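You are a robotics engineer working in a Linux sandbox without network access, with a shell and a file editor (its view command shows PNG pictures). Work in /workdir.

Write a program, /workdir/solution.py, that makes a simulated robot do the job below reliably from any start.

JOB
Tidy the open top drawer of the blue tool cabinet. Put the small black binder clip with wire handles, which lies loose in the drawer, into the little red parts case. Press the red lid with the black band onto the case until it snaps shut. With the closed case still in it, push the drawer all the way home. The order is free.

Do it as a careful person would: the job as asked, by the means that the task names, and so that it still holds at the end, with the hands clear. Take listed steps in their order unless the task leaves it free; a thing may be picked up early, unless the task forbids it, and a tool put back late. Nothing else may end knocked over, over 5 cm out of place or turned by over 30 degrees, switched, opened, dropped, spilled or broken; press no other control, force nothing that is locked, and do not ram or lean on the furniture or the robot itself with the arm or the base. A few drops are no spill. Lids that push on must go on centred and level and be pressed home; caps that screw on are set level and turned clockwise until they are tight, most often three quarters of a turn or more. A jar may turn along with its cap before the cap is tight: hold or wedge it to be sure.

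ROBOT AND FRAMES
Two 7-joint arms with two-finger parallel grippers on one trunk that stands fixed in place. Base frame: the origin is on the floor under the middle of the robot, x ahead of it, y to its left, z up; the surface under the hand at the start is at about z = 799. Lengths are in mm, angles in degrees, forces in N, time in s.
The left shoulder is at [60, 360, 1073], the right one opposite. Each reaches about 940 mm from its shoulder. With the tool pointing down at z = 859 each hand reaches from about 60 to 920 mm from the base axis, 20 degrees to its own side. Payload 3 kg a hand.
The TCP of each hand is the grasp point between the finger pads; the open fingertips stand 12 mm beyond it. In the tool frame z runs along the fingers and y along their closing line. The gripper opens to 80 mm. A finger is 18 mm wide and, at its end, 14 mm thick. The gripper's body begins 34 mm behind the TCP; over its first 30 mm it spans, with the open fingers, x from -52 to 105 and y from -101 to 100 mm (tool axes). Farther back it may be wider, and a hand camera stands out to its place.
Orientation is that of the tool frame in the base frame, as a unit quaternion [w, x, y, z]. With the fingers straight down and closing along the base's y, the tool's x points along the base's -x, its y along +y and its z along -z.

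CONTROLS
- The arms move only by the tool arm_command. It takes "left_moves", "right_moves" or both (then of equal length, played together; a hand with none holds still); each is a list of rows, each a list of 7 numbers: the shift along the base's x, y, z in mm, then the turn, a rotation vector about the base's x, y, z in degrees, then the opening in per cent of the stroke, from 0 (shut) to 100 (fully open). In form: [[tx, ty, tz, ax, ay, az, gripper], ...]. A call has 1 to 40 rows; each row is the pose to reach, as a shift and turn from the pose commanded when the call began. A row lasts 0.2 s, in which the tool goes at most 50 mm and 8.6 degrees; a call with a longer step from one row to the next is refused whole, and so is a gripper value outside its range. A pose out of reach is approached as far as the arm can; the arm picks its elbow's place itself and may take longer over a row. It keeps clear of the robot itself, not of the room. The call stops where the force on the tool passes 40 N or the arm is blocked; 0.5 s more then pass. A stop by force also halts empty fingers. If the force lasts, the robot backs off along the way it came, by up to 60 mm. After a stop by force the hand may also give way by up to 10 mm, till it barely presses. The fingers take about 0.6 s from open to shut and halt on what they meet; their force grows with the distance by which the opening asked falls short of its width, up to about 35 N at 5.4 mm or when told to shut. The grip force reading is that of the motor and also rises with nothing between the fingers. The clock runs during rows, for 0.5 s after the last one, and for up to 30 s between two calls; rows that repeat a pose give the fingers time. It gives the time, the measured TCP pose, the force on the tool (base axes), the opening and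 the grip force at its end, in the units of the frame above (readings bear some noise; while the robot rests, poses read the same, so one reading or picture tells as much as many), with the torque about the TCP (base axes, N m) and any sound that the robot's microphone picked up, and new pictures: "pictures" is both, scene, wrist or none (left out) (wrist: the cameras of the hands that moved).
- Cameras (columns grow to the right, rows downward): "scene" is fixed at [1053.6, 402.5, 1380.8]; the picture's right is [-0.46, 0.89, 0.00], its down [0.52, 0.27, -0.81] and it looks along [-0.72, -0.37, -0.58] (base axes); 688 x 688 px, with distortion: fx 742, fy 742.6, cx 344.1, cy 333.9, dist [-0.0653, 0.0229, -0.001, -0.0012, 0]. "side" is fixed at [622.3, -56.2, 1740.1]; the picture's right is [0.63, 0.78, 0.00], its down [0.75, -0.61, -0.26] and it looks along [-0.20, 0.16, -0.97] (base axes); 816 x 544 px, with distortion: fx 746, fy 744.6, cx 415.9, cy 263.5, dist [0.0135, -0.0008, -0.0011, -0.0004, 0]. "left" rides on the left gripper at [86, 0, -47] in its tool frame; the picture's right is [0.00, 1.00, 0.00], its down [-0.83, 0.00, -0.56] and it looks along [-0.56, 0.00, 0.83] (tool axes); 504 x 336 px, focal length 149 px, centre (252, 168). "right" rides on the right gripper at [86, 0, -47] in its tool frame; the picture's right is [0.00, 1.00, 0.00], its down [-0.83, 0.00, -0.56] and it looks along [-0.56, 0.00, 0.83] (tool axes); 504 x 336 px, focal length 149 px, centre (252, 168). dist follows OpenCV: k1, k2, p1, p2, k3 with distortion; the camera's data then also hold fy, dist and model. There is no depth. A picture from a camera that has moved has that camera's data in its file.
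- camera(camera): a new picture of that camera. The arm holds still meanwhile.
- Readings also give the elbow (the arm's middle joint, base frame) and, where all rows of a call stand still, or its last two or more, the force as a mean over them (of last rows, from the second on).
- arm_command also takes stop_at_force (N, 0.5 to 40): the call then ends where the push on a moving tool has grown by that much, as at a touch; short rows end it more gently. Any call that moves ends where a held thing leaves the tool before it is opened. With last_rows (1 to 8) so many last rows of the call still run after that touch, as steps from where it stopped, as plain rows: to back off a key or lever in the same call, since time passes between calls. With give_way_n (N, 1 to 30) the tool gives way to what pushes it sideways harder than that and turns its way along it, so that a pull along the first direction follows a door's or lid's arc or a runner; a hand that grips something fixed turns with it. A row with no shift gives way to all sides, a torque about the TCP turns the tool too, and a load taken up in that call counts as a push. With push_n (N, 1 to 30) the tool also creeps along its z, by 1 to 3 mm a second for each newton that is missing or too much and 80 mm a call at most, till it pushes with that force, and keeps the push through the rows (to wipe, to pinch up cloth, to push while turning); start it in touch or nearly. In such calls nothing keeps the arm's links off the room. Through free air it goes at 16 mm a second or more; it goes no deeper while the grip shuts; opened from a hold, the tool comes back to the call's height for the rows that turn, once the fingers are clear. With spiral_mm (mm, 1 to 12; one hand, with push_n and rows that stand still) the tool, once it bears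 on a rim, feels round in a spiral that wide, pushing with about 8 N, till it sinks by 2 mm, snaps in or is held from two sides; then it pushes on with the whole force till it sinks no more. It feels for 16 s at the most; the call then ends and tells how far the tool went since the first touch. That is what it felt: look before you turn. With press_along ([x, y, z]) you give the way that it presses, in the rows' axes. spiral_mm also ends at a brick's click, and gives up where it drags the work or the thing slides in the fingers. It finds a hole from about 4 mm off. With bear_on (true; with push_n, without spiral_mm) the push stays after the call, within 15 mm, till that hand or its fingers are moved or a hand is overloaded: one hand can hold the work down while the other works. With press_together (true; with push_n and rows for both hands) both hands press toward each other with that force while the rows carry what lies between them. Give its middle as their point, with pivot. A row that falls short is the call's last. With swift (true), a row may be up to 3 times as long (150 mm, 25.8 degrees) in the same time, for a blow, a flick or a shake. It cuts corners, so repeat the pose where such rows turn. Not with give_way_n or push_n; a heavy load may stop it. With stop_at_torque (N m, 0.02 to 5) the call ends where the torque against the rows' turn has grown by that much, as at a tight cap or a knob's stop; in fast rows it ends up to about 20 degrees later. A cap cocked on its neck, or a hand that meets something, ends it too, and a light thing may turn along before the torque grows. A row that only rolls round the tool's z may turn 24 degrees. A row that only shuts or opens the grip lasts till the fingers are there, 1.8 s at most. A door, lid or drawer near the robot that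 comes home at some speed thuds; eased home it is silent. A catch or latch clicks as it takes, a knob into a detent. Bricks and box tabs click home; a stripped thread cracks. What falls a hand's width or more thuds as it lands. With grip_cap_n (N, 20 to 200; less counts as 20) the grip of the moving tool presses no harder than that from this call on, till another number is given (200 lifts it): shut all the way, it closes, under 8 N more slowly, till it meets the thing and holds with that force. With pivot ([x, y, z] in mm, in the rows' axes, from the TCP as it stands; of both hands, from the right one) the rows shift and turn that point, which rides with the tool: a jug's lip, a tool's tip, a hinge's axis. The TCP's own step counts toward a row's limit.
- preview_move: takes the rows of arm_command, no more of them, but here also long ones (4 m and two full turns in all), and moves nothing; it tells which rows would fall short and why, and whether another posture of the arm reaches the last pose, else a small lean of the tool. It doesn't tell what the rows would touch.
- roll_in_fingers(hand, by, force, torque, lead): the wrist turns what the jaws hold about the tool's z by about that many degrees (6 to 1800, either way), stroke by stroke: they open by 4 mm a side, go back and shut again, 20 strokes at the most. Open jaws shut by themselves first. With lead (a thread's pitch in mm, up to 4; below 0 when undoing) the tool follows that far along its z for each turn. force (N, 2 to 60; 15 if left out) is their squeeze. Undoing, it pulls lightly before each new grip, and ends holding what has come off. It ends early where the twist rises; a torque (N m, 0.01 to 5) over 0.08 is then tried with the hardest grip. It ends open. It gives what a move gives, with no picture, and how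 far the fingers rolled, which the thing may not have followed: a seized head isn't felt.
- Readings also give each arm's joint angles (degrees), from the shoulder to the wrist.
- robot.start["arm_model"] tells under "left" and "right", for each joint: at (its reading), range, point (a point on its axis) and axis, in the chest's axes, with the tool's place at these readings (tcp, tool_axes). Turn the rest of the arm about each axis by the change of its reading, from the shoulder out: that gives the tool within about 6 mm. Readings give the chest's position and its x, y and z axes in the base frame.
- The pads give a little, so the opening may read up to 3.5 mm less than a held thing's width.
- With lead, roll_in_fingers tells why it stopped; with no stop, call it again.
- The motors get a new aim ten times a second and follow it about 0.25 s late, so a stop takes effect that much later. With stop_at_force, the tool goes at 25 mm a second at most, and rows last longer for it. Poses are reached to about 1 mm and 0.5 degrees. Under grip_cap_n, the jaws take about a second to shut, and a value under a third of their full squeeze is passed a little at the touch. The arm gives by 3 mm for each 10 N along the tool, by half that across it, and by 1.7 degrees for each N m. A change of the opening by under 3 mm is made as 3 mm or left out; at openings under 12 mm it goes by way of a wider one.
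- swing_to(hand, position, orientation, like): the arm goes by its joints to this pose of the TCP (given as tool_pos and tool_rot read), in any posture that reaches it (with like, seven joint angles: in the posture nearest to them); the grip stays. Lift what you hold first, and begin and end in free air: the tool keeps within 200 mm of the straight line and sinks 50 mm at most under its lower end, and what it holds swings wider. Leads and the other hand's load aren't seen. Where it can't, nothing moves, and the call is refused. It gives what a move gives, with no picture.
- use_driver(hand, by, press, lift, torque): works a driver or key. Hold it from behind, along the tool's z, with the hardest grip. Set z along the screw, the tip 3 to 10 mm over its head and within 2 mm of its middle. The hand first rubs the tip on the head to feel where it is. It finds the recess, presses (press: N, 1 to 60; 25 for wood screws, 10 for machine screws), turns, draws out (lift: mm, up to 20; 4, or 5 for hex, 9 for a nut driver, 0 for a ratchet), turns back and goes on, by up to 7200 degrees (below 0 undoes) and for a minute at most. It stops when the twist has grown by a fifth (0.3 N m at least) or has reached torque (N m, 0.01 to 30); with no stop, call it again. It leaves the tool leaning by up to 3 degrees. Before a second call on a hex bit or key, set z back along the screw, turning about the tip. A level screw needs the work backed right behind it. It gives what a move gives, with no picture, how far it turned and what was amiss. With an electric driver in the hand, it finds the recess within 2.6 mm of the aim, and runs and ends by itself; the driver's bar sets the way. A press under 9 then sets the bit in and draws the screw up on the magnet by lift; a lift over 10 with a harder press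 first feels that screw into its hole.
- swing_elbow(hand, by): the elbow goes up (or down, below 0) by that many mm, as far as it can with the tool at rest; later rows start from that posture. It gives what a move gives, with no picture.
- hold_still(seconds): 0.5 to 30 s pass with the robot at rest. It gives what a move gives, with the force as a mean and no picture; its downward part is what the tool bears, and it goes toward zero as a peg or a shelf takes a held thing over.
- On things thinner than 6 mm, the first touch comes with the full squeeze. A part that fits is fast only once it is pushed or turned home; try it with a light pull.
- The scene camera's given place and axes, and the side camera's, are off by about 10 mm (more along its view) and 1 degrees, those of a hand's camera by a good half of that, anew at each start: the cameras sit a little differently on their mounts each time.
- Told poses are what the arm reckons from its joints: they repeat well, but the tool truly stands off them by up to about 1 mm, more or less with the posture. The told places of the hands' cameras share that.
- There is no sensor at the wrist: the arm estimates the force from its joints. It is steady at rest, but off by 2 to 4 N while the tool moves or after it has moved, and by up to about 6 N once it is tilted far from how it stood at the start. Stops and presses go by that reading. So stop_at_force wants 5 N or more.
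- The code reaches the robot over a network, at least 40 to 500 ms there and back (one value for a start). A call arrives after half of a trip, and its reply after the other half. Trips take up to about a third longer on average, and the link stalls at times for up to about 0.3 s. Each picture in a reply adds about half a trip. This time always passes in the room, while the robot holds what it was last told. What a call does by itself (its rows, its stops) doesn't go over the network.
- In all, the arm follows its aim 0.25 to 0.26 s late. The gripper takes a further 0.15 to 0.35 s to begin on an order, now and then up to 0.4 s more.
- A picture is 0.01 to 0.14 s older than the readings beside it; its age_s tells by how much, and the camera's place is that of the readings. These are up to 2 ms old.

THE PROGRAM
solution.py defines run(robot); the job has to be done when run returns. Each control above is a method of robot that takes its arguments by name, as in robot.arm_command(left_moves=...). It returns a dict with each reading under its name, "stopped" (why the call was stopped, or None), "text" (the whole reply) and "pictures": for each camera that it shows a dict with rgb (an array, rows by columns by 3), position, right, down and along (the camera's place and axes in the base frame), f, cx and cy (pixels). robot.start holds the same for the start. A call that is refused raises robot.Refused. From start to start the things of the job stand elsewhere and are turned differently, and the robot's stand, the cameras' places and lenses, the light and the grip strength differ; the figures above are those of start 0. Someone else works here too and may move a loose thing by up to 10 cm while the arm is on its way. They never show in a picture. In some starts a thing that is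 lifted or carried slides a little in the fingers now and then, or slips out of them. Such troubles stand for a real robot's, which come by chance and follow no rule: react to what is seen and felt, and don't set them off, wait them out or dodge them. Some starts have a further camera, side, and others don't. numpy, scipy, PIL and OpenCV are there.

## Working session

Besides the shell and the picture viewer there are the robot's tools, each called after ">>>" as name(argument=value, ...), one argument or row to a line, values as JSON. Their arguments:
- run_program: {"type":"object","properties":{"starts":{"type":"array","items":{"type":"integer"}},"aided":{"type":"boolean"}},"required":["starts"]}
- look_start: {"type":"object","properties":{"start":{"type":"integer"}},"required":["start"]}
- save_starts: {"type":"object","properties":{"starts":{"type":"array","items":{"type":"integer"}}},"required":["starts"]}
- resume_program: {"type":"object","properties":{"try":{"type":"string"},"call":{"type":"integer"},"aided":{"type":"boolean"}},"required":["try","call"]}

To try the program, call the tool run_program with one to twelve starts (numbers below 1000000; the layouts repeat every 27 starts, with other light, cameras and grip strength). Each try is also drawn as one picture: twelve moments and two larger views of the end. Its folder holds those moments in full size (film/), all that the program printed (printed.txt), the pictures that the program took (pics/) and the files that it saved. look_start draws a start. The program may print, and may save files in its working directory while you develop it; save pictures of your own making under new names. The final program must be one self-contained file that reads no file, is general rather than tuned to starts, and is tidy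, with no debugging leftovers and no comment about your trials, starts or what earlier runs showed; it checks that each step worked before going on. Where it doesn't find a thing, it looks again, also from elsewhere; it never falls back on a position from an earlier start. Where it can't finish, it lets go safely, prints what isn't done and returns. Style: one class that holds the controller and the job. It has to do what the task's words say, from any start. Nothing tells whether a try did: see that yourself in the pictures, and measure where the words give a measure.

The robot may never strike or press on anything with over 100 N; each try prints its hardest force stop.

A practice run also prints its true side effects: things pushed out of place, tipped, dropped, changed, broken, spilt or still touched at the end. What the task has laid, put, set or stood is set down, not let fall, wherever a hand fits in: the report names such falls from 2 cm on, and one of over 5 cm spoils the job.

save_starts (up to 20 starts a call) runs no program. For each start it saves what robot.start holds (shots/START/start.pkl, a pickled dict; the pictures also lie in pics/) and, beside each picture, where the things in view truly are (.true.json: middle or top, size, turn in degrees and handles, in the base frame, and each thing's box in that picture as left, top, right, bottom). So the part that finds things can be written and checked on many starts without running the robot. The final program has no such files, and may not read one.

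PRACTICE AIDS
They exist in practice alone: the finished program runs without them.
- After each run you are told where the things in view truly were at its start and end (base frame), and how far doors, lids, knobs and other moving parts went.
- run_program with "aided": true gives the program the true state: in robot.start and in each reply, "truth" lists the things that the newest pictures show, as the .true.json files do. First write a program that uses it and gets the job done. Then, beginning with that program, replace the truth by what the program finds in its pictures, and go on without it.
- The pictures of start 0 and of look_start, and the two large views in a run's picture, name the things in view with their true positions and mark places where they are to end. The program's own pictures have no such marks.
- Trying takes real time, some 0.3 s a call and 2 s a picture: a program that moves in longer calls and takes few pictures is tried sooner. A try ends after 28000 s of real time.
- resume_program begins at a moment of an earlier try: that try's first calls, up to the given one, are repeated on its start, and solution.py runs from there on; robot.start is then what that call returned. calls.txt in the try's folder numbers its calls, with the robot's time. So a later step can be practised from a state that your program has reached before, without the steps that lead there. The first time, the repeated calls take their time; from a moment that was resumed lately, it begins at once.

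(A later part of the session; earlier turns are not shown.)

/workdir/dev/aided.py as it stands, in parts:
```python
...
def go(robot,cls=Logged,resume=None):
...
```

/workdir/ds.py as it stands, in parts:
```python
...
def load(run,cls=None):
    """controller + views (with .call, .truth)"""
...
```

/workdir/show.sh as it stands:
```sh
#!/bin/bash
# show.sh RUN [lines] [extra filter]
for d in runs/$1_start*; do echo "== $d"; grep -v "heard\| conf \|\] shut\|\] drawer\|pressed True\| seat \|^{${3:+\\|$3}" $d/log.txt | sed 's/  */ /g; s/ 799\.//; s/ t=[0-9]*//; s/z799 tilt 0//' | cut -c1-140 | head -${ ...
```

>>> run_program(
  starts=[115,142,169,93,94,95,96,97,98,99,100],
  aided=true,
)

```text
start 115: the program ran to its end; ended at 286 s after 138 calls; force stops 0; side effects: none; picture: runs/039_start115/film.png
truly, at the start (base frame, mm): binder clip middle [368.0, 100.0, 807.0], turned 89.0 degrees; red fuse case middle [544.0, 211.0, 819.0], turned 105.0 degrees; top tool cabinet drawer middle [602.0, -35.0, 841.0], slid to 330.0 (shut 0.0, open 375.0); lab oven heat dial middle [855.0, -8.0, 1032.0], turned to -0.0 degrees (shut 0.0, open 270.0); fuse case lid middle [728.0, -120.0, 806.0], turned 135.0 degrees; lab oven door middle [756.0, 115.0, 1315.0], turned to 0.0 degrees (shut 0.0, open 110.0)
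truly, at the end (base frame, mm): binder clip middle [786.0, 463.0, 811.0], turned 18.0 degrees; red fuse case middle [787.0, 454.0, 819.0], turned 106.0 degrees; top tool cabinet drawer middle [835.0, 199.0, 841.0], slid to 0.0 (shut 0.0, open 375.0); lab oven heat dial middle [855.0, -8.0, 1032.0], turned to -0.0 degrees (shut 0.0, open 270.0); second tool cabinet drawer middle [835.0, 199.0, 694.0], slid to 0.0 (shut 0.0, open 375.0); lab oven door middle [756.0, 115.0, 1315.0], turned to 0.0 degrees (shut 0.0, open 110.0); third tool cabinet drawer middle [835.0, 199.0, 547.0], slid to 0.0 (shut 0.0, open 375.0); fuse case lid middle [787.0, 454.0, 846.0], turned -75.0 degrees
truly, parts that move: top tool cabinet drawer slides from 0 (shut) to 375 (open) mm: 330 at the start, -0 to 368.9 on the way, 0 at the end; lab oven heat dial turns from 0 (shut) to 270 (open) degrees: -0 at the start, -0 to -0 on the way, -0 at the end; lab oven door turns from 0 (shut) to 110 (open) degrees: 0 at the start, 0 to 0 on the way, 0 at the end; second tool cabinet drawer slides from 0 (shut) to 375 (open) mm: 0 at the start, 0 to 0 on the way, 0 at the end; third tool cabinet drawer slides from 0 (shut) to 375 (open) mm: 0 at the start, 0 to 0 on the way, 0 at the end
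The job is done. | setbacks 0 leant 0 cpu 22 s

start 142: the program ran to its end; ended at 334 s after 167 calls; force stops 0; side effects: none; picture: runs/039_start142/film.png
truly, at the start (base frame, mm): binder clip middle [368.0, 100.0, 807.0], turned 89.0 degrees; red fuse case middle [544.0, 211.0, 819.0], turned 105.0 degrees; top tool cabinet drawer middle [602.0, -35.0, 841.0], slid to 330.0 (shut 0.0, open 375.0); lab oven heat dial middle [855.0, -8.0, 1032.0], turned to -0.0 degrees (shut 0.0, open 270.0); lab oven door middle [756.0, 115.0, 1315.0], turned to 0.0 degrees (shut 0.0, open 110.0); fuse case lid middle [728.0, -120.0, 806.0], turned 135.0 degrees
truly, at the end (base frame, mm): binder clip middle [786.0, 454.0, 811.0], turned 16.0 degrees; red fuse case middle [786.0, 452.0, 819.0], turned 105.0 degrees; top tool cabinet drawer middle [835.0, 199.0, 841.0], slid to 0.0 (shut 0.0, open 375.0); lab oven heat dial middle [855.0, -8.0, 1032.0], turned to -0.0 degrees (shut 0.0, open 270.0); second tool cabinet drawer middle [835.0, 199.0, 694.0], slid to 0.0 (shut 0.0, open 375.0); lab oven door middle [756.0, 115.0, 1315.0], turned to 0.0 degrees (shut 0.0, open 110.0); fuse case lid middle [786.0, 452.0, 846.0], turned -75.0 degrees; third tool cabinet drawer middle [835.0, 199.0, 547.0], slid to 0.0 (shut 0.0, open 375.0)
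truly, parts that move: top tool cabinet drawer slides from 0 (shut) to 375 (open) mm: 330 at the start, -0 to 370.2 on the way, 0 at the end; lab oven heat dial turns from 0 (shut) to 270 (open) degrees: -0 at the start, -0 to -0 on the way, -0 at the end; lab oven door turns from 0 (shut) to 110 (open) degrees: 0 at the start, 0 to 0 on the way, 0 at the end; second tool cabinet drawer slides from 0 (shut) to 375 (open) mm: 0 at the start, 0 to 0 on the way, 0 at the end; third tool cabinet drawer slides from 0 (shut) to 375 (open) mm: 0 at the start, 0 to 0 on the way, 0 at the end
The job is done. | setbacks 1 leant 0 cpu 29 s

start 169: the program ran to its end; ended at 270 s after 134 calls; force stops 0; side effects: none; picture: runs/039_start169/film.png
truly, at the start (base frame, mm): binder clip middle [368.0, 100.0, 807.0], turned 89.0 degrees; red fuse case middle [544.0, 211.0, 819.0], turned 105.0 degrees; top tool cabinet drawer middle [602.0, -35.0, 841.0], slid to 330.0 (shut 0.0, open 375.0); lab oven door middle [756.0, 115.0, 1315.0], turned to 0.0 degrees (shut 0.0, open 110.0); lab oven heat dial middle [855.0, -8.0, 1032.0], turned to -0.0 degrees (shut 0.0, open 270.0); fuse case lid middle [728.0, -120.0, 806.0], turned 135.0 degrees
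truly, at the end (base frame, mm): binder clip middle [783.0, 451.0, 811.0], turned 15.0 degrees; red fuse case middle [784.0, 448.0, 819.0], turned 105.0 degrees; top tool cabinet drawer middle [835.0, 199.0, 841.0], slid to 0.0 (shut 0.0, open 375.0); lab oven heat dial middle [855.0, -8.0, 1032.0], turned to -0.0 degrees (shut 0.0, open 270.0); second tool cabinet drawer middle [835.0, 199.0, 694.0], slid to 0.0 (shut 0.0, open 375.0); lab oven door middle [756.0, 115.0, 1315.0], turned to 0.0 degrees (shut 0.0, open 110.0); fuse case lid middle [784.0, 448.0, 846.0], turned -75.0 degrees; third tool cabinet drawer middle [835.0, 199.0, 547.0], slid to 0.0 (shut 0.0, open 375.0)
truly, parts that move: top tool cabinet drawer slides from 0 (shut) to 375 (open) mm: 330 at the start, 0 to 369.9 on the way, 0 at the end; lab oven door turns from 0 (shut) to 110 (open) degrees: 0 at the start, 0 to 0 on the way, 0 at the end; lab oven heat dial turns from 0 (shut) to 270 (open) degrees: -0 at the start, -0 to -0 on the way, -0 at the end; second tool cabinet drawer slides from 0 (shut) to 375 (open) mm: 0 at the start, 0 to 0 on the way, 0 at the end; third tool cabinet drawer slides from 0 (shut) to 375 (open) mm: 0 at the start, 0 to 0 on the way, 0 at the end
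The job is done. | setbacks 0 leant 0 cpu 23 s

start 93: the program ran to its end; ended at 235 s after 122 calls; force stops 0; side effects: none; picture: runs/039_start93/film.png
truly, at the start (base frame, mm): binder clip middle [558.0, 136.0, 807.0], turned -43.0 degrees; red fuse case middle [654.0, 45.0, 819.0], turned -15.0 degrees; top tool cabinet drawer middle [566.0, 70.0, 841.0], slid to 330.0 (shut 0.0, open 375.0); lab oven heat dial middle [593.0, -183.0, 1032.0], turned to -0.0 degrees (shut 0.0, open 270.0); fuse case lid middle [481.0, -57.0, 806.0], turned 45.0 degrees; lab oven door middle [716.0, -85.0, 1315.0], turned to 0.0 degrees (shut 0.0, open 110.0)
truly, at the end (base frame, mm): red fuse case middle [899.0, -200.0, 819.0], turned -16.0 degrees; top tool cabinet drawer middle [800.0, -163.0, 841.0], slid to 0.0 (shut 0.0, open 375.0); lab oven heat dial middle [593.0, -183.0, 1032.0], turned to -0.0 degrees (shut 0.0, open 270.0); second tool cabinet drawer middle [800.0, -163.0, 694.0], slid to 0.0 (shut 0.0, open 375.0); fuse case lid middle [899.0, -200.0, 846.0], turned 165.0 degrees; lab oven door middle [716.0, -85.0, 1315.0], turned to 0.0 degrees (shut 0.0, open 110.0); third tool cabinet drawer middle [800.0, -163.0, 547.0], slid to 0.0 (shut 0.0, open 375.0)
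truly, parts that move: top tool cabinet drawer slides from 0 (shut) to 375 (open) mm: 330 at the start, -0 to 330 on the way, 0 at the end; lab oven heat dial turns from 0 (shut) to 270 (open) degrees: -0 at the start, -0 to -0 on the way, -0 at the end; lab oven door turns from 0 (shut) to 110 (open) degrees: 0 at the start, 0 to 0 on the way, 0 at the end; second tool cabinet drawer slides from 0 (shut) to 375 (open) mm: 0 at the start, 0 to 0 on the way, 0 at the end; third tool cabinet drawer slides from 0 (shut) to 375 (open) mm: 0 at the start, 0 to 0 on the way, 0 at the end
The job is done. | setbacks 0 leant 0 cpu 20 s

start 94: the program ran to its end; ended at 240 s after 123 calls; force stops 0; side effects: none; picture: runs/039_start94/film.png
truly, at the start (base frame, mm): binder clip middle [542.0, 114.0, 807.0], turned -177.0 degrees; red fuse case middle [702.0, 125.0, 819.0], turned 5.0 degrees; top tool cabinet drawer middle [551.0, 0.0, 841.0], slid to 330.0 (shut 0.0, open 375.0); lab oven heat dial middle [749.0, -160.0, 1032.0], turned to -0.0 degrees (shut 0.0, open 270.0); lab oven door middle [766.0, -3.0, 1315.0], turned to 0.0 degrees (shut 0.0, open 110.0); fuse case lid middle [580.0, -150.0, 806.0], turned 90.0 degrees
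truly, at the end (base frame, mm): red fuse case middle [1047.0, 125.0, 819.0], turned 5.0 degrees; top tool cabinet drawer middle [881.0, 0.0, 841.0], slid to 0.0 (shut 0.0, open 375.0); lab oven heat dial middle [749.0, -160.0, 1032.0], turned to -0.0 degrees (shut 0.0, open 270.0); second tool cabinet drawer middle [881.0, 0.0, 694.0], slid to 0.0 (shut 0.0, open 375.0); lab oven door middle [766.0, -3.0, 1315.0], turned to 0.0 degrees (shut 0.0, open 110.0); fuse case lid middle [1047.0, 125.0, 846.0], turned -174.0 degrees; third tool cabinet drawer middle [881.0, 0.0, 547.0], slid to 0.0 (shut 0.0, open 375.0)
truly, parts that move: top tool cabinet drawer slides from 0 (shut) to 375 (open) mm: 330 at the start, -0 to 370.9 on the way, 0 at the end; lab oven heat dial turns from 0 (shut) to 270 (open) degrees: -0 at the start, -0 to -0 on the way, -0 at the end; lab oven door turns from 0 (shut) to 110 (open) degrees: 0 at the start, 0 to 0 on the way, 0 at the end; second tool cabinet drawer slides from 0 (shut) to 375 (open) mm: 0 at the start, 0 to 0 on the way, 0 at the end; third tool cabinet drawer slides from 0 (shut) to 375 (open) mm: 0 at the start, 0 to 0 on the way, 0 at the end
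The job is done. | setbacks 0 leant 0 cpu 20 s

start 95: the program ran to its end; ended at 185 s after 104 calls; force stops 0; side effects: none; picture: runs/039_start95/film.png
truly, at the start (base frame, mm): binder clip middle [805.0, 58.0, 807.0], turned -69.0 degrees; red fuse case middle [671.0, 35.0, 819.0], turned 10.0 degrees; top tool cabinet drawer middle [602.0, 35.0, 841.0], slid to 330.0 (shut 0.0, open 375.0); lab oven heat dial middle [629.0, -218.0, 1032.0], turned to -0.0 degrees (shut 0.0, open 270.0); lab oven door middle [752.0, -120.0, 1315.0], turned to 0.0 degrees (shut 0.0, open 110.0); fuse case lid middle [516.0, -92.0, 806.0], turned 45.0 degrees
truly, at the end (base frame, mm): red fuse case middle [907.0, -196.0, 819.0], turned 10.0 degrees; top tool cabinet drawer middle [835.0, -199.0, 841.0], slid to -0.0 (shut 0.0, open 375.0); lab oven heat dial middle [629.0, -218.0, 1032.0], turned to -0.0 degrees (shut 0.0, open 270.0); fuse case lid middle [907.0, -196.0, 846.0], turned 10.0 degrees; second tool cabinet drawer middle [835.0, -199.0, 694.0], slid to 0.0 (shut 0.0, open 375.0); lab oven door middle [752.0, -120.0, 1315.0], turned to 0.0 degrees (shut 0.0, open 110.0); third tool cabinet drawer middle [835.0, -199.0, 547.0], slid to 0.0 (shut 0.0, open 375.0)
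truly, parts that move: top tool cabinet drawer slides from 0 (shut) to 375 (open) mm: 330 at the start, 0 to 330 on the way, -0 at the end; lab oven heat dial turns from 0 (shut) to 270 (open) degrees: -0 at the start, -0 to -0 on the way, -0 at the end; lab oven door turns from 0 (shut) to 110 (open) degrees: 0 at the start, 0 to 0 on the way, 0 at the end; third tool cabinet drawer slides from 0 (shut) to 375 (open) mm: 0 at the start, 0 to 0 on the way, 0 at the end; second tool cabinet drawer slides from 0 (shut) to 375 (open) mm: 0 at the start, 0 to 0 on the way, 0 at the end
The job is done. | setbacks 1 leant 0 cpu 19 s

start 96: the program ran to its end; ended at 298 s after 159 calls; force stops 0; side effects: none; picture: runs/039_start96/film.png
truly, at the start (base frame, mm): binder clip middle [759.0, 157.0, 807.0], turned -100.0 degrees; red fuse case middle [442.0, 74.0, 819.0], turned 88.0 degrees; top tool cabinet drawer middle [496.0, 70.0, 841.0], slid to 330.0 (shut 0.0, open 375.0); lab oven heat dial middle [523.0, -183.0, 1032.0], turned to 0.0 degrees (shut 0.0, open 270.0); lab oven door middle [646.0, -85.0, 1315.0], turned to 0.0 degrees (shut 0.0, open 110.0); fuse case lid middle [410.0, -57.0, 806.0], turned 45.0 degrees
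truly, at the end (base frame, mm): red fuse case middle [687.0, -179.0, 819.0], turned 88.0 degrees; top tool cabinet drawer middle [729.0, -163.0, 841.0], slid to 0.0 (shut 0.0, open 375.0); lab oven heat dial middle [523.0, -183.0, 1032.0], turned to 0.0 degrees (shut 0.0, open 270.0); fuse case lid middle [687.0, -179.0, 846.0], turned 88.0 degrees; second tool cabinet drawer middle [729.0, -163.0, 694.0], slid to 0.0 (shut 0.0, open 375.0); lab oven door middle [646.0, -85.0, 1315.0], turned to 0.0 degrees (shut 0.0, open 110.0); third tool cabinet drawer middle [729.0, -163.0, 547.0], slid to 0.0 (shut 0.0, open 375.0)
truly, parts that move: top tool cabinet drawer slides from 0 (shut) to 375 (open) mm: 330 at the start, -0 to 370.3 on the way, 0 at the end; lab oven heat dial turns from 0 (shut) to 270 (open) degrees: 0 at the start, 0 to 0 on the way, 0 at the end; lab oven door turns from 0 (shut) to 110 (open) degrees: 0 at the start, 0 to 0 on the way, 0 at the end; second tool cabinet drawer slides from 0 (shut) to 375 (open) mm: 0 at the start, 0 to 0 on the way, 0 at the end; third tool cabinet drawer slides from 0 (shut) to 375 (open) mm: 0 at the start, 0 to 0 on the way, 0 at the end
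The job is done. | setbacks 0 leant 0 cpu 30 s

start 97: the program ran to its end; ended at 203 s after 102 calls; force stops 0; side effects: none; picture: runs/039_start97/film.png
truly, at the start (base frame, mm): binder clip middle [550.0, 21.0, 807.0], turned 69.0 degrees; red fuse case middle [707.0, -81.0, 819.0], turned -44.0 degrees; top tool cabinet drawer middle [602.0, 35.0, 841.0], slid to 330.0 (shut 0.0, open 375.0); lab oven heat dial middle [629.0, -219.0, 1032.0], turned to -0.0 degrees (shut 0.0, open 270.0); lab oven door middle [752.0, -120.0, 1315.0], turned to 0.0 degrees (shut 0.0, open 110.0); fuse case lid middle [516.0, -92.0, 806.0], turned 45.0 degrees
truly, at the end (base frame, mm): red fuse case middle [949.0, -322.0, 819.0], turned -44.0 degrees; top tool cabinet drawer middle [835.0, -199.0, 841.0], slid to 0.0 (shut 0.0, open 375.0); lab oven heat dial middle [629.0, -219.0, 1032.0], turned to -0.0 degrees (shut 0.0, open 270.0); second tool cabinet drawer middle [835.0, -199.0, 694.0], slid to 0.0 (shut 0.0, open 375.0); fuse case lid middle [949.0, -322.0, 846.0], turned 136.0 degrees; lab oven door middle [752.0, -120.0, 1315.0], turned to 0.0 degrees (shut 0.0, open 110.0); third tool cabinet drawer middle [835.0, -199.0, 547.0], slid to 0.0 (shut 0.0, open 375.0)
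truly, parts that move: top tool cabinet drawer slides from 0 (shut) to 375 (open) mm: 330 at the start, -0 to 330 on the way, 0 at the end; lab oven heat dial turns from 0 (shut) to 270 (open) degrees: -0 at the start, -0 to -0 on the way, -0 at the end; lab oven door turns from 0 (shut) to 110 (open) degrees: 0 at the start, 0 to 0 on the way, 0 at the end; second tool cabinet drawer slides from 0 (shut) to 375 (open) mm: 0 at the start, 0 to 0 on the way, 0 at the end; third tool cabinet drawer slides from 0 (shut) to 375 (open) mm: 0 at the start, 0 to 0 on the way, 0 at the end
The job is done. | setbacks 0 leant 0 cpu 18 s

start 98: the program ran to its end; ended at 264 s after 145 calls; force stops 0; side effects: none; picture: runs/039_start98/film.png
truly, at the start (base frame, mm): binder clip middle [566.0, 32.0, 807.0], turned 157.0 degrees; red fuse case middle [688.0, -101.0, 819.0], turned 28.0 degrees; top tool cabinet drawer middle [602.0, 35.0, 841.0], slid to 330.0 (shut 0.0, open 375.0); lab oven heat dial middle [629.0, -219.0, 1032.0], turned to -0.0 degrees (shut 0.0, open 270.0); lab oven door middle [752.0, -120.0, 1315.0], turned to 0.0 degrees (shut 0.0, open 110.0); fuse case lid middle [516.0, -92.0, 806.0], turned 45.0 degrees
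truly, at the end (base frame, mm): red fuse case middle [903.0, -317.0, 819.0], turned 30.0 degrees; top tool cabinet drawer middle [835.0, -199.0, 841.0], slid to 0.0 (shut 0.0, open 375.0); lab oven heat dial middle [629.0, -219.0, 1032.0], turned to -0.0 degrees (shut 0.0, open 270.0); second tool cabinet drawer middle [835.0, -199.0, 694.0], slid to 0.0 (shut 0.0, open 375.0); fuse case lid middle [903.0, -317.0, 846.0], turned 29.0 degrees; lab oven door middle [752.0, -120.0, 1315.0], turned to 0.0 degrees (shut 0.0, open 110.0); third tool cabinet drawer middle [835.0, -199.0, 547.0], slid to 0.0 (shut 0.0, open 375.0)
truly, parts that move: top tool cabinet drawer slides from 0 (shut) to 375 (open) mm: 330 at the start, 0 to 369.3 on the way, 0 at the end; lab oven heat dial turns from 0 (shut) to 270 (open) degrees: -0 at the start, -0 to -0 on the way, -0 at the end; lab oven door turns from 0 (shut) to 110 (open) degrees: 0 at the start, 0 to 0 on the way, 0 at the end; second tool cabinet drawer slides from 0 (shut) to 375 (open) mm: 0 at the start, 0 to 0 on the way, 0 at the end; third tool cabinet drawer slides from 0 (shut) to 375 (open) mm: 0 at the start, 0 to 0 on the way, 0 at the end
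The job is done. | setbacks 0 leant 0 cpu 25 s

start 99: the program ran to its end; ended at 221 s after 119 calls; force stops 0; side effects: none; picture: runs/039_start99/film.png
truly, at the start (base frame, mm): binder clip middle [515.0, -78.0, 807.0], turned -172.0 degrees; red fuse case middle [465.0, 130.0, 819.0], turned -31.0 degrees; top tool cabinet drawer middle [401.0, -50.0, 841.0], slid to 330.0 (shut 0.0, open 375.0); lab oven heat dial middle [599.0, -210.0, 1032.0], turned to -0.0 degrees (shut 0.0, open 270.0); lab oven door middle [616.0, -53.0, 1315.0], turned to 0.0 degrees (shut 0.0, open 110.0); fuse case lid middle [430.0, -200.0, 806.0], turned 90.0 degrees
truly, at the end (base frame, mm): red fuse case middle [801.0, 129.0, 819.0], turned -31.0 degrees; top tool cabinet drawer middle [731.0, -50.0, 841.0], slid to -0.0 (shut 0.0, open 375.0); lab oven heat dial middle [599.0, -210.0, 1032.0], turned to -0.0 degrees (shut 0.0, open 270.0); second tool cabinet drawer middle [731.0, -50.0, 694.0], slid to 0.0 (shut 0.0, open 375.0); fuse case lid middle [801.0, 129.0, 846.0], turned 149.0 degrees; lab oven door middle [616.0, -53.0, 1315.0], turned to 0.0 degrees (shut 0.0, open 110.0); third tool cabinet drawer middle [731.0, -50.0, 547.0], slid to 0.0 (shut 0.0, open 375.0)
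truly, parts that move: top tool cabinet drawer slides from 0 (shut) to 375 (open) mm: 330 at the start, 0 to 330 on the way, -0 at the end; lab oven heat dial turns from 0 (shut) to 270 (open) degrees: -0 at the start, -0 to -0 on the way, -0 at the end; lab oven door turns from 0 (shut) to 110 (open) degrees: 0 at the start, 0 to 0 on the way, 0 at the end; second tool cabinet drawer slides from 0 (shut) to 375 (open) mm: 0 at the start, 0 to 0 on the way, 0 at the end; third tool cabinet drawer slides from 0 (shut) to 375 (open) mm: 0 at the start, 0 to 0 on the way, 0 at the end
The job is done. | setbacks 0 leant 0 cpu 20 s

start 100: the program ran to its end; ended at 238 s after 121 calls; force stops 0; side effects: none; picture: runs/039_start100/film.png
truly, at the start (base frame, mm): binder clip middle [472.0, 9.0, 807.0], turned 131.0 degrees; red fuse case middle [697.0, -8.0, 819.0], turned 122.0 degrees; top tool cabinet drawer middle [566.0, -1.0, 841.0], slid to 330.0 (shut 0.0, open 375.0); lab oven heat dial middle [593.0, -254.0, 1032.0], turned to 0.0 degrees (shut 0.0, open 270.0); lab oven door middle [716.0, -155.0, 1315.0], turned to 0.0 degrees (shut 0.0, open 110.0); fuse case lid middle [481.0, -127.0, 806.0], turned 45.0 degrees
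truly, at the end (base frame, mm): red fuse case middle [940.0, -252.0, 819.0], turned 122.0 degrees; top tool cabinet drawer middle [800.0, -234.0, 841.0], slid to 0.0 (shut 0.0, open 375.0); lab oven heat dial middle [593.0, -254.0, 1032.0], turned to 0.0 degrees (shut 0.0, open 270.0); second tool cabinet drawer middle [800.0, -234.0, 694.0], slid to 0.0 (shut 0.0, open 375.0); fuse case lid middle [940.0, -252.0, 846.0], turned 122.0 degrees; lab oven door middle [716.0, -155.0, 1315.0], turned to 0.0 degrees (shut 0.0, open 110.0); third tool cabinet drawer middle [800.0, -234.0, 547.0], slid to 0.0 (shut 0.0, open 375.0)
truly, parts that move: top tool cabinet drawer slides from 0 (shut) to 375 (open) mm: 330 at the start, -0 to 330 on the way, 0 at the end; lab oven heat dial turns from 0 (shut) to 270 (open) degrees: 0 at the start, 0 to 0 on the way, 0 at the end; lab oven door turns from 0 (shut) to 110 (open) degrees: 0 at the start, 0 to 0 on the way, 0 at the end; second tool cabinet drawer slides from 0 (shut) to 375 (open) mm: 0 at the start, 0 to 0 on the way, 0 at the end; third tool cabinet drawer slides from 0 (shut) to 375 (open) mm: 0 at the start, 0 to 0 on the way, 0 at the end
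The job is done. | setbacks 0 leant 0 cpu 20 s
```

```bash
cd /workdir && for s in 115 142 169 95 98 96; do echo "== $s"; grep -v "heard\| conf \|\] shut\|\] drawer\|pressed True\| seat \|found lid\|surveyed" runs/039_start$s/log.txt | sed 's/  */ /g; s/ 799\.//; s/ t=[0-9]*//; s/z799 tilt 0//' | cut -c1-130; done; grep -h "heard" runs/039_*/log.txt | sed 's/.*!! //' | sort | uniq -c
```

```text
== 115
[32] found case [234.9 213.5 60.4] 1.01 err [1 0 0] 
[40] found clip [ 31.7 258.8 46. ] lying 0.48 z799 err [ 1 -1 2] 
[48] OPEN WIDER True 349 368.9
[48] drag clip [ 31.7 258.8 46. ] left [ 33.4 203.7 824. -15. 58. 0. ] open 80.0 by [ 65. -112.6 0. ]
[79] found clip [ 94.7 146.7 54. ] lying 0.55 0.26 0.20 z799 err [ 0 1 -1] 
[79] pick clip left [109.3 136.2 814. -36. 0. 0. ] w 32
[100] in case True done 0.52 0.14 0.19 z802 [803.0, 820.0]
[100] pick lid right [ 130.9 -149. 814. -90. 0. 0. ] w 52
The job is done.
== 142
[31] found case [235.6 214.2 60.6] 1.02 err [0 0 0] 
[39] found clip [ 32.5 260.2 42. ] lying 0.35 z799 err [-1 0 -2] 
[47] OPEN WIDER True 350 370.2
[47] drag clip [ 32.5 260.2 42. ] left [ 33.6 204.5 824. -15. 58. 0. ] open 80.0 by [ 65. -112.6 0. ]
[79] found clip [ 93.9 146.1 50. ] lying 0.46 0.24 0.22 z799 err [0 0 0] 
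[79] pick clip right [107.7 134.6 814. -40. 0. 0. ] w 32
Setback: the case cannot be reached with the clip in hand
[88] set down [107.7 134.6 814. -40. 0. 0. ]
[96] in case False 1.03 [799.0, 816.0]
[108] found clip [ 94.4 147.4 48. ] lying 0.50 0.25 0.17 z799 err [-1 0 -2] 
[108] pick clip left [107.8 135.4 814. -42. 0. 0. ] w 32
[127] in case True done 0.47 0.14 0.18 z802 [803.0, 820.0]
[127] pick lid right [ 131.3 -150.5 814. -90. 0. 0. ] w 52
The job is done.
== 169
[32] found case [233.4 214.7 60.6] 1.02 err [1 0 0] 
[40] found clip [ 31.7 258.1 44. ] lying 0.30 z799 err [3 0 0] 
[48] OPEN WIDER True 350 369.9
[48] drag clip [ 31.7 258.1 44. ] left [ 33.1 202.7 824. -15. 58. 0. ] open 80.0 by [ 65. -112.6 0. ]
[75] found clip [ 93.4 145.5 54. ] lying 0.49 0.28 0.19 z799 err [1 1 0] 
[75] pick clip left [107.9 134.9 814. -36. 0. 0. ] w 32
[94] in case True done 0.39 0.14 0.15 z802 [803.0, 820.0]
[94] pick lid right [ 130.9 -147.9 814. -90.1 0. 0. ] w 52
The job is done.
== 95
[31] found case [151.4 49.2 55.3] 1.02 err [-1 0 0] 
[39] found clip [229.4 159.7 -24. ] lying 0.50 z799 err [-2 0 0] 
[39] pick clip left [ 221.3 141.3 816.4 -114. 20. 0. ] w 32
[42] DOUBT clip ['0.50', '0.04', '0.71'] err [ 4 -63 1] 
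Setback: the clip is no longer where it was
[53] found clip [180.5 200. -24. ] lying 0.58 z799 err [-2 0 1] 
[53] pick clip left [173.2 183.6 814. 66. 0. 0. ] w 32
[70] in case True done 0.46 0.13 0.20 z802 [803.0, 820.0]
[70] pick lid left [ 131.7 -150.4 814. -90. 0. 0. ] w 52
The job is done.
== 98
[28] found case [260.8 -35.7 73.4] 1.02 err [-2 -2 0] 
[39] found clip [ 78.6 -27.2 -160. ] lying 0.42 z799 err [-3 0 -2] 
[47] OPEN WIDER True 351 369.3
[47] OPEN WIDER False 351 369.3
[47] pick case right [248.4 -77.4 838. -16.6 0. 0. ] w 3
[58] set down [224.8 -76.3 838. -16.3 0. 0. ]
[67] found case [237.1 -36.4 74. ] 1.02 err [-1 -3 0] 
[67] drag clip [ 78.6 -27.2 -160. ] right [ 83.4 -40.3 817. 165. 0. 0. ] open 0.0 by [70. 0. 0.]
[91] found clip [ 146.8 -26.9 -160. ] lying 0.50 0.26 0.14 z799 err [-1 -1 -2] 
[91] pick clip left [140.3 -9. 815.4 -70. -10. 0. ] w 32
[110] in case True done 0.39 0.10 0.31 z802 [803.0, 820.0]
[110] pick lid left [ 132.2 -151. 814. -90. 0. 0. ] w 52
The job is done.
== 96
[30] found case [ 61.4 -35.4 133.2] 1.02 err [-1 0 0] 
[44] found clip [227.1 248.4 -54. ] lying 0.40 z799 err [0 0 1] 
[44] pick case left [ 92.3 -66.1 839.9 43.2 15. 0. ] w 3
[51] set down [128.5 -54.1 839.9 42.5 15. 0. ]
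[60] found case [ 97.2 -22.9 132.6] 1.01 err [ 0 1 -1] 
[68] OPEN WIDER True 350 370.3
[68] pinch0 clip [227.1 248.4 -54. ] left [213.3 238.6 814.4 66. -15. 0. ] open 60.0 by [ -22.6 -128. 0. ]
[88] found clip [202.1 120.6 -56. ] lying 0.48 0.23 0.14 z799 err [-1 0 -1] 
[88] pick clip left [ 187.2 110.6 814. -146. 0. 0. ] w 32
[105] in case True done 0.46 0.14 0.24 z802 [803.0, 820.0]
[105] pick lid left [ 131.1 -150. 814. -90. 0. 0. ] w 52
[129] pick case left [115.7 -42.7 835.9 -47. 30. 0. ] w 50
[136] set down [ 89.9 -61.3 835.9 -47.5 30. 0. ]
[145] found case [ 71.3 -40.1 132.9] 0.88 err [0 0 0] 
The job is done.
     11 heard: click
     11 heard: snap
```

```bash
cd /workdir && python3 -c "
import pickle;print(list(pickle.load(open('runs/039_start96/states.pkl','rb'))))"; cat > solution.py <<'F'
import sys; sys.path.insert(0,'/workdir/dev')
import aided
class NoCarry(aided.Logged):
    def carry_case(s,places,costs): return False
def run(robot): aided.go(robot,NoCarry,resume=('039_start96',129))
F
```

```text
[0, 55, 68, 79, 101, 124, 140, 145]
```

```bash
cd /workdir && sed -i 's/,129)/,124)/' solution.py; sed -n 120,132p runs/039_start96/calls.txt | cut -c1-120; grep -n "found lid" runs/039_start96/log.txt
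```

```text
120 226.0 s arm_command
121 227.7 s arm_command
122 228.9 s arm_command
123 230.6 s arm_command
124 231.9 s arm_command
125 233.7 s arm_command
126 236.1 s arm_command
127 236.3 s camera
128 237.7 s arm_command
129 237.9 s camera
130 244.2 s arm_command
131 244.4 s camera
132 245.9 s arm_command
2:[28 t=55] found lid [ 131.1 -150.    90. ]  0.86 err [-1  1  0] z799 tilt 0
29:[129 t=238] found lid [ 96.6 -22.3 133. ]  0.86 err [0 0 0] z839 tilt 0
```

>>> resume_program(
  try="039_start96",
  call=124,
  aided=true,
)

```text
start 96: the program ran to its end; ended at 283 s after 32 calls; force stops 0; side effects: none; picture: runs/040_start96/film.png
truly, at the start (base frame, mm): binder clip middle [759.0, 157.0, 807.0], turned -100.0 degrees; red fuse case middle [442.0, 74.0, 819.0], turned 88.0 degrees; top tool cabinet drawer middle [496.0, 70.0, 841.0], slid to 330.0 (shut 0.0, open 375.0); lab oven heat dial middle [523.0, -183.0, 1032.0], turned to 0.0 degrees (shut 0.0, open 270.0); lab oven door middle [646.0, -85.0, 1315.0], turned to 0.0 degrees (shut 0.0, open 110.0); fuse case lid middle [410.0, -57.0, 806.0], turned 45.0 degrees
truly, at the end (base frame, mm): red fuse case middle [695.0, -163.0, 819.0], turned 88.0 degrees; top tool cabinet drawer middle [729.0, -163.0, 841.0], slid to 0.0 (shut 0.0, open 375.0); lab oven heat dial middle [523.0, -183.0, 1032.0], turned to 0.0 degrees (shut 0.0, open 270.0); fuse case lid middle [695.0, -163.0, 846.0], turned 88.0 degrees; second tool cabinet drawer middle [729.0, -163.0, 694.0], slid to 0.0 (shut 0.0, open 375.0); lab oven door middle [646.0, -85.0, 1315.0], turned to 0.0 degrees (shut 0.0, open 110.0); third tool cabinet drawer middle [729.0, -163.0, 547.0], slid to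 0.0 (shut 0.0, open 375.0)
truly, parts that move: top tool cabinet drawer slides from 0 (shut) to 375 (open) mm: 330 at the start, -0 to 370.3 on the way, 0 at the end; lab oven heat dial turns from 0 (shut) to 270 (open) degrees: 0 at the start, 0 to 0 on the way, 0 at the end; lab oven door turns from 0 (shut) to 110 (open) degrees: 0 at the start, 0 to 0 on the way, 0 at the end; second tool cabinet drawer slides from 0 (shut) to 375 (open) mm: 0 at the start, 0 to 0 on the way, 0 at the end; third tool cabinet drawer slides from 0 (shut) to 375 (open) mm: 0 at the start, 0 to 0 on the way, 0 at the end
The job is done. | setbacks 0 leant 0 cpu 4 s
```

```bash
cd /workdir && bash show.sh 040 50
```

```text
== runs/040_start96
[5] found lid [ 96.7 -22.3 133. ] 0.87 err [0 0 0] z839 tilt 0
[5] drag case [ 96.7 -22.3 133. ] left [ 95.2 -21.4 867.4 -30. 30. 0. ] open 0.0 by [-31.5 -1.4 0. ]
[21] found case [ 65.6 -23.7 132.9] 0.84 err [-1 1 0] 
The job is done.
```

```bash
cd /workdir && cat > noside_stub.py <<'F'
import sys; sys.path.insert(0,'/workdir/dev')
import aided
class NoSide:
    def __init__(s,r):
        s.r=r; s.Refused=r.Refused; s.start=dict(r.start); s.start['pictures']={k:v for k,v in r.start['pictures'].items() if k!='side'}
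    def __getattr__(s,n): return getattr(s.r,n)
def run(robot): aided.go(NoSide(robot))
F
cp noside_stub.py solution.py
```

```text
(no output)
```

>>> run_program(
  starts=[109,113,114,116,117,118],
  aided=true,
)

```text
start 109: the program ran to its end; ended at 366 s after 176 calls; force stops 0; side effects: none; picture: runs/041_start109/film.png
truly, at the start (base frame, mm): binder clip middle [627.0, 161.0, 807.0], turned 132.0 degrees; red fuse case middle [537.0, -120.0, 819.0], turned -138.0 degrees; top tool cabinet drawer middle [531.0, 35.0, 841.0], slid to 330.0 (shut 0.0, open 375.0); lab oven heat dial middle [558.0, -219.0, 1032.0], turned to -0.0 degrees (shut 0.0, open 270.0); lab oven door middle [681.0, -120.0, 1315.0], turned to 0.0 degrees (shut 0.0, open 110.0); fuse case lid middle [445.0, -92.0, 806.0], turned 45.0 degrees
truly, at the end (base frame, mm): binder clip middle [776.0, -356.0, 811.0], turned -55.0 degrees; red fuse case middle [774.0, -358.0, 819.0], turned -147.0 degrees; top tool cabinet drawer middle [764.0, -199.0, 841.0], slid to 0.0 (shut 0.0, open 375.0); lab oven heat dial middle [558.0, -219.0, 1032.0], turned to -0.0 degrees (shut 0.0, open 270.0); second tool cabinet drawer middle [764.0, -199.0, 694.0], slid to 0.0 (shut 0.0, open 375.0); fuse case lid middle [774.0, -358.0, 846.0], turned -147.0 degrees; lab oven door middle [681.0, -120.0, 1315.0], turned to 0.0 degrees (shut 0.0, open 110.0); third tool cabinet drawer middle [764.0, -199.0, 547.0], slid to 0.0 (shut 0.0, open 375.0)
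truly, parts that move: top tool cabinet drawer slides from 0 (shut) to 375 (open) mm: 330 at the start, -0 to 330 on the way, 0 at the end; lab oven heat dial turns from 0 (shut) to 270 (open) degrees: -0 at the start, -0 to -0 on the way, -0 at the end; lab oven door turns from 0 (shut) to 110 (open) degrees: 0 at the start, 0 to 0 on the way, 0 at the end; second tool cabinet drawer slides from 0 (shut) to 375 (open) mm: 0 at the start, 0 to 0 on the way, 0 at the end; third tool cabinet drawer slides from 0 (shut) to 375 (open) mm: 0 at the start, 0 to 0 on the way, 0 at the end
The job is done. | setbacks 0 leant 0 cpu 31 s

start 113: the program ran to its end; ended at 218 s after 123 calls; force stops 0; side effects: none; picture: runs/041_start113/film.png
truly, at the start (base frame, mm): binder clip middle [437.0, 177.0, 807.0], turned -160.0 degrees; red fuse case middle [643.0, -163.0, 819.0], turned -108.0 degrees; top tool cabinet drawer middle [501.0, 50.0, 841.0], slid to 330.0 (shut 0.0, open 375.0); lab oven door middle [716.0, 47.0, 1315.0], turned to 0.0 degrees (shut 0.0, open 110.0); lab oven heat dial middle [699.0, -110.0, 1032.0], turned to -0.0 degrees (shut 0.0, open 270.0); fuse case lid middle [530.0, -100.0, 806.0], turned 90.0 degrees
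truly, at the end (base frame, mm): binder clip middle [982.0, -157.0, 811.0], turned -19.0 degrees; red fuse case middle [979.0, -163.0, 819.0], turned -108.0 degrees; top tool cabinet drawer middle [831.0, 50.0, 841.0], slid to 0.0 (shut 0.0, open 375.0); lab oven heat dial middle [699.0, -110.0, 1032.0], turned to -0.0 degrees (shut 0.0, open 270.0); second tool cabinet drawer middle [831.0, 50.0, 694.0], slid to 0.0 (shut 0.0, open 375.0); lab oven door middle [716.0, 47.0, 1315.0], turned to 0.0 degrees (shut 0.0, open 110.0); third tool cabinet drawer middle [831.0, 50.0, 547.0], slid to 0.0 (shut 0.0, open 375.0); fuse case lid middle [979.0, -163.0, 846.0], turned 72.0 degrees
truly, parts that move: top tool cabinet drawer slides from 0 (shut) to 375 (open) mm: 330 at the start, 0 to 369.9 on the way, 0 at the end; lab oven door turns from 0 (shut) to 110 (open) degrees: 0 at the start, 0 to 0 on the way, 0 at the end; lab oven heat dial turns from 0 (shut) to 270 (open) degrees: -0 at the start, -0 to -0 on the way, -0 at the end; second tool cabinet drawer slides from 0 (shut) to 375 (open) mm: 0 at the start, 0 to 0 on the way, 0 at the end; third tool cabinet drawer slides from 0 (shut) to 375 (open) mm: 0 at the start, 0 to 0 on the way, 0 at the end
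The job is done. | setbacks 0 leant 0 cpu 20 s

start 114: the program ran to its end; ended at 179 s after 92 calls; force stops 0; side effects: none; picture: runs/041_start114/film.png
truly, at the start (base frame, mm): binder clip middle [593.0, 95.0, 807.0], turned -133.0 degrees; red fuse case middle [471.0, 88.0, 819.0], turned 35.0 degrees; top tool cabinet drawer middle [531.0, 36.0, 841.0], slid to 330.0 (shut 0.0, open 375.0); lab oven door middle [686.0, 186.0, 1315.0], turned to 0.0 degrees (shut 0.0, open 110.0); lab oven heat dial middle [784.0, 63.0, 1032.0], turned to -0.0 degrees (shut 0.0, open 270.0); fuse case lid middle [658.0, -50.0, 806.0], turned 135.0 degrees
truly, at the end (base frame, mm): binder clip middle [695.0, 317.0, 811.0], turned 125.0 degrees; red fuse case middle [708.0, 325.0, 819.0], turned 35.0 degrees; top tool cabinet drawer middle [764.0, 269.0, 841.0], slid to -0.0 (shut 0.0, open 375.0); lab oven heat dial middle [784.0, 63.0, 1032.0], turned to -0.0 degrees (shut 0.0, open 270.0); fuse case lid middle [708.0, 325.0, 846.0], turned 34.0 degrees; second tool cabinet drawer middle [764.0, 269.0, 694.0], slid to 0.0 (shut 0.0, open 375.0); lab oven door middle [686.0, 186.0, 1315.0], turned to 0.0 degrees (shut 0.0, open 110.0); third tool cabinet drawer middle [764.0, 269.0, 547.0], slid to 0.0 (shut 0.0, open 375.0)
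truly, parts that move: top tool cabinet drawer slides from 0 (shut) to 375 (open) mm: 330 at the start, 0 to 330 on the way, -0 at the end; lab oven door turns from 0 (shut) to 110 (open) degrees: 0 at the start, 0 to 0 on the way, 0 at the end; lab oven heat dial turns from 0 (shut) to 270 (open) degrees: -0 at the start, -0 to -0 on the way, -0 at the end; second tool cabinet drawer slides from 0 (shut) to 375 (open) mm: 0 at the start, 0 to 0 on the way, 0 at the end; third tool cabinet drawer slides from 0 (shut) to 375 (open) mm: 0 at the start, 0 to 0 on the way, 0 at the end
The job is done. | setbacks 0 leant 0 cpu 15 s

start 116: the program ran to its end; ended at 260 s after 127 calls; force stops 0; side effects: none; picture: runs/041_start116/film.png
truly, at the start (base frame, mm): binder clip middle [657.0, 65.0, 807.0], turned 111.0 degrees; red fuse case middle [548.0, 142.0, 819.0], turned -147.0 degrees; top tool cabinet drawer middle [551.0, -100.0, 841.0], slid to 330.0 (shut 0.0, open 375.0); lab oven heat dial middle [749.0, -260.0, 1032.0], turned to 0.0 degrees (shut 0.0, open 270.0); lab oven door middle [766.0, -103.0, 1315.0], turned to 0.0 degrees (shut 0.0, open 110.0); fuse case lid middle [580.0, -250.0, 806.0], turned 90.0 degrees
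truly, at the end (base frame, mm): binder clip middle [887.0, 115.0, 811.0], turned -45.0 degrees; red fuse case middle [887.0, 118.0, 819.0], turned -138.0 degrees; top tool cabinet drawer middle [881.0, -100.0, 841.0], slid to 0.0 (shut 0.0, open 375.0); lab oven heat dial middle [749.0, -260.0, 1032.0], turned to 0.0 degrees (shut 0.0, open 270.0); second tool cabinet drawer middle [881.0, -100.0, 694.0], slid to 0.0 (shut 0.0, open 375.0); fuse case lid middle [887.0, 118.0, 846.0], turned 42.0 degrees; lab oven door middle [766.0, -103.0, 1315.0], turned to 0.0 degrees (shut 0.0, open 110.0); third tool cabinet drawer middle [881.0, -100.0, 547.0], slid to 0.0 (shut 0.0, open 375.0)
truly, parts that move: top tool cabinet drawer slides from 0 (shut) to 375 (open) mm: 330 at the start, 0 to 330 on the way, 0 at the end; lab oven heat dial turns from 0 (shut) to 270 (open) degrees: 0 at the start, 0 to 0 on the way, 0 at the end; lab oven door turns from 0 (shut) to 110 (open) degrees: 0 at the start, 0 to 0 on the way, 0 at the end; second tool cabinet drawer slides from 0 (shut) to 375 (open) mm: 0 at the start, 0 to 0 on the way, 0 at the end; third tool cabinet drawer slides from 0 (shut) to 375 (open) mm: 0 at the start, 0 to 0 on the way, 0 at the end
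The job is done. | setbacks 0 leant 0 cpu 19 s

start 117: the program ran to its end; ended at 272 s after 148 calls; force stops 0; side effects: none; picture: runs/041_start117/film.png
truly, at the start (base frame, mm): binder clip middle [716.0, 92.0, 807.0], turned 170.0 degrees; red fuse case middle [665.0, 291.0, 819.0], turned -84.0 degrees; top tool cabinet drawer middle [531.0, 105.0, 841.0], slid to 330.0 (shut 0.0, open 375.0); lab oven heat dial middle [558.0, -148.0, 1032.0], turned to -0.0 degrees (shut 0.0, open 270.0); lab oven door middle [681.0, -49.0, 1315.0], turned to 0.0 degrees (shut 0.0, open 110.0); fuse case lid middle [445.0, -21.0, 806.0], turned 45.0 degrees
truly, at the end (base frame, mm): binder clip middle [909.0, 55.0, 811.0], turned 12.0 degrees; red fuse case middle [907.0, 50.0, 819.0], turned -84.0 degrees; top tool cabinet drawer middle [764.0, -128.0, 841.0], slid to 0.0 (shut 0.0, open 375.0); lab oven heat dial middle [558.0, -148.0, 1032.0], turned to -0.0 degrees (shut 0.0, open 270.0); fuse case lid middle [907.0, 50.0, 846.0], turned 96.0 degrees; second tool cabinet drawer middle [764.0, -128.0, 694.0], slid to 0.0 (shut 0.0, open 375.0); lab oven door middle [681.0, -49.0, 1315.0], turned to 0.0 degrees (shut 0.0, open 110.0); third tool cabinet drawer middle [764.0, -128.0, 547.0], slid to 0.0 (shut 0.0, open 375.0)
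truly, parts that move: top tool cabinet drawer slides from 0 (shut) to 375 (open) mm: 330 at the start, 0 to 370.3 on the way, 0 at the end; lab oven heat dial turns from 0 (shut) to 270 (open) degrees: -0 at the start, -0 to -0 on the way, -0 at the end; lab oven door turns from 0 (shut) to 110 (open) degrees: 0 at the start, 0 to 0 on the way, 0 at the end; second tool cabinet drawer slides from 0 (shut) to 375 (open) mm: 0 at the start, 0 to 0 on the way, 0 at the end; third tool cabinet drawer slides from 0 (shut) to 375 (open) mm: 0 at the start, 0 to 0 on the way, 0 at the end
The job is done. | setbacks 1 leant 0 cpu 23 s

start 118: the program ran to its end; ended at 183 s after 96 calls; force stops 0; side effects: none; picture: runs/041_start118/film.png
truly, at the start (base frame, mm): binder clip middle [563.0, 136.0, 807.0], turned -147.0 degrees; red fuse case middle [517.0, -62.0, 819.0], turned -129.0 degrees; top tool cabinet drawer middle [401.0, -50.0, 841.0], slid to 330.0 (shut 0.0, open 375.0); lab oven heat dial middle [599.0, -210.0, 1032.0], turned to 0.0 degrees (shut 0.0, open 270.0); lab oven door middle [616.0, -53.0, 1315.0], turned to 0.0 degrees (shut 0.0, open 110.0); fuse case lid middle [430.0, -200.0, 806.0], turned 90.0 degrees
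truly, at the end (base frame, mm): binder clip middle [853.0, -67.0, 811.0], turned 146.0 degrees; red fuse case middle [854.0, -62.0, 819.0], turned -129.0 degrees; top tool cabinet drawer middle [731.0, -50.0, 841.0], slid to 0.0 (shut 0.0, open 375.0); lab oven heat dial middle [599.0, -210.0, 1032.0], turned to 0.0 degrees (shut 0.0, open 270.0); second tool cabinet drawer middle [731.0, -50.0, 694.0], slid to 0.0 (shut 0.0, open 375.0); fuse case lid middle [854.0, -62.0, 846.0], turned 51.0 degrees; lab oven door middle [616.0, -53.0, 1315.0], turned to 0.0 degrees (shut 0.0, open 110.0); third tool cabinet drawer middle [731.0, -50.0, 547.0], slid to 0.0 (shut 0.0, open 375.0)
truly, parts that move: top tool cabinet drawer slides from 0 (shut) to 375 (open) mm: 330 at the start, 0 to 370.3 on the way, 0 at the end; lab oven heat dial turns from 0 (shut) to 270 (open) degrees: 0 at the start, 0 to 0 on the way, 0 at the end; lab oven door turns from 0 (shut) to 110 (open) degrees: 0 at the start, 0 to 0 on the way, 0 at the end; second tool cabinet drawer slides from 0 (shut) to 375 (open) mm: 0 at the start, 0 to 0 on the way, 0 at the end; third tool cabinet drawer slides from 0 (shut) to 375 (open) mm: 0 at the start, 0 to 0 on the way, 0 at the end
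The job is done. | setbacks 0 leant 0 cpu 14 s
```

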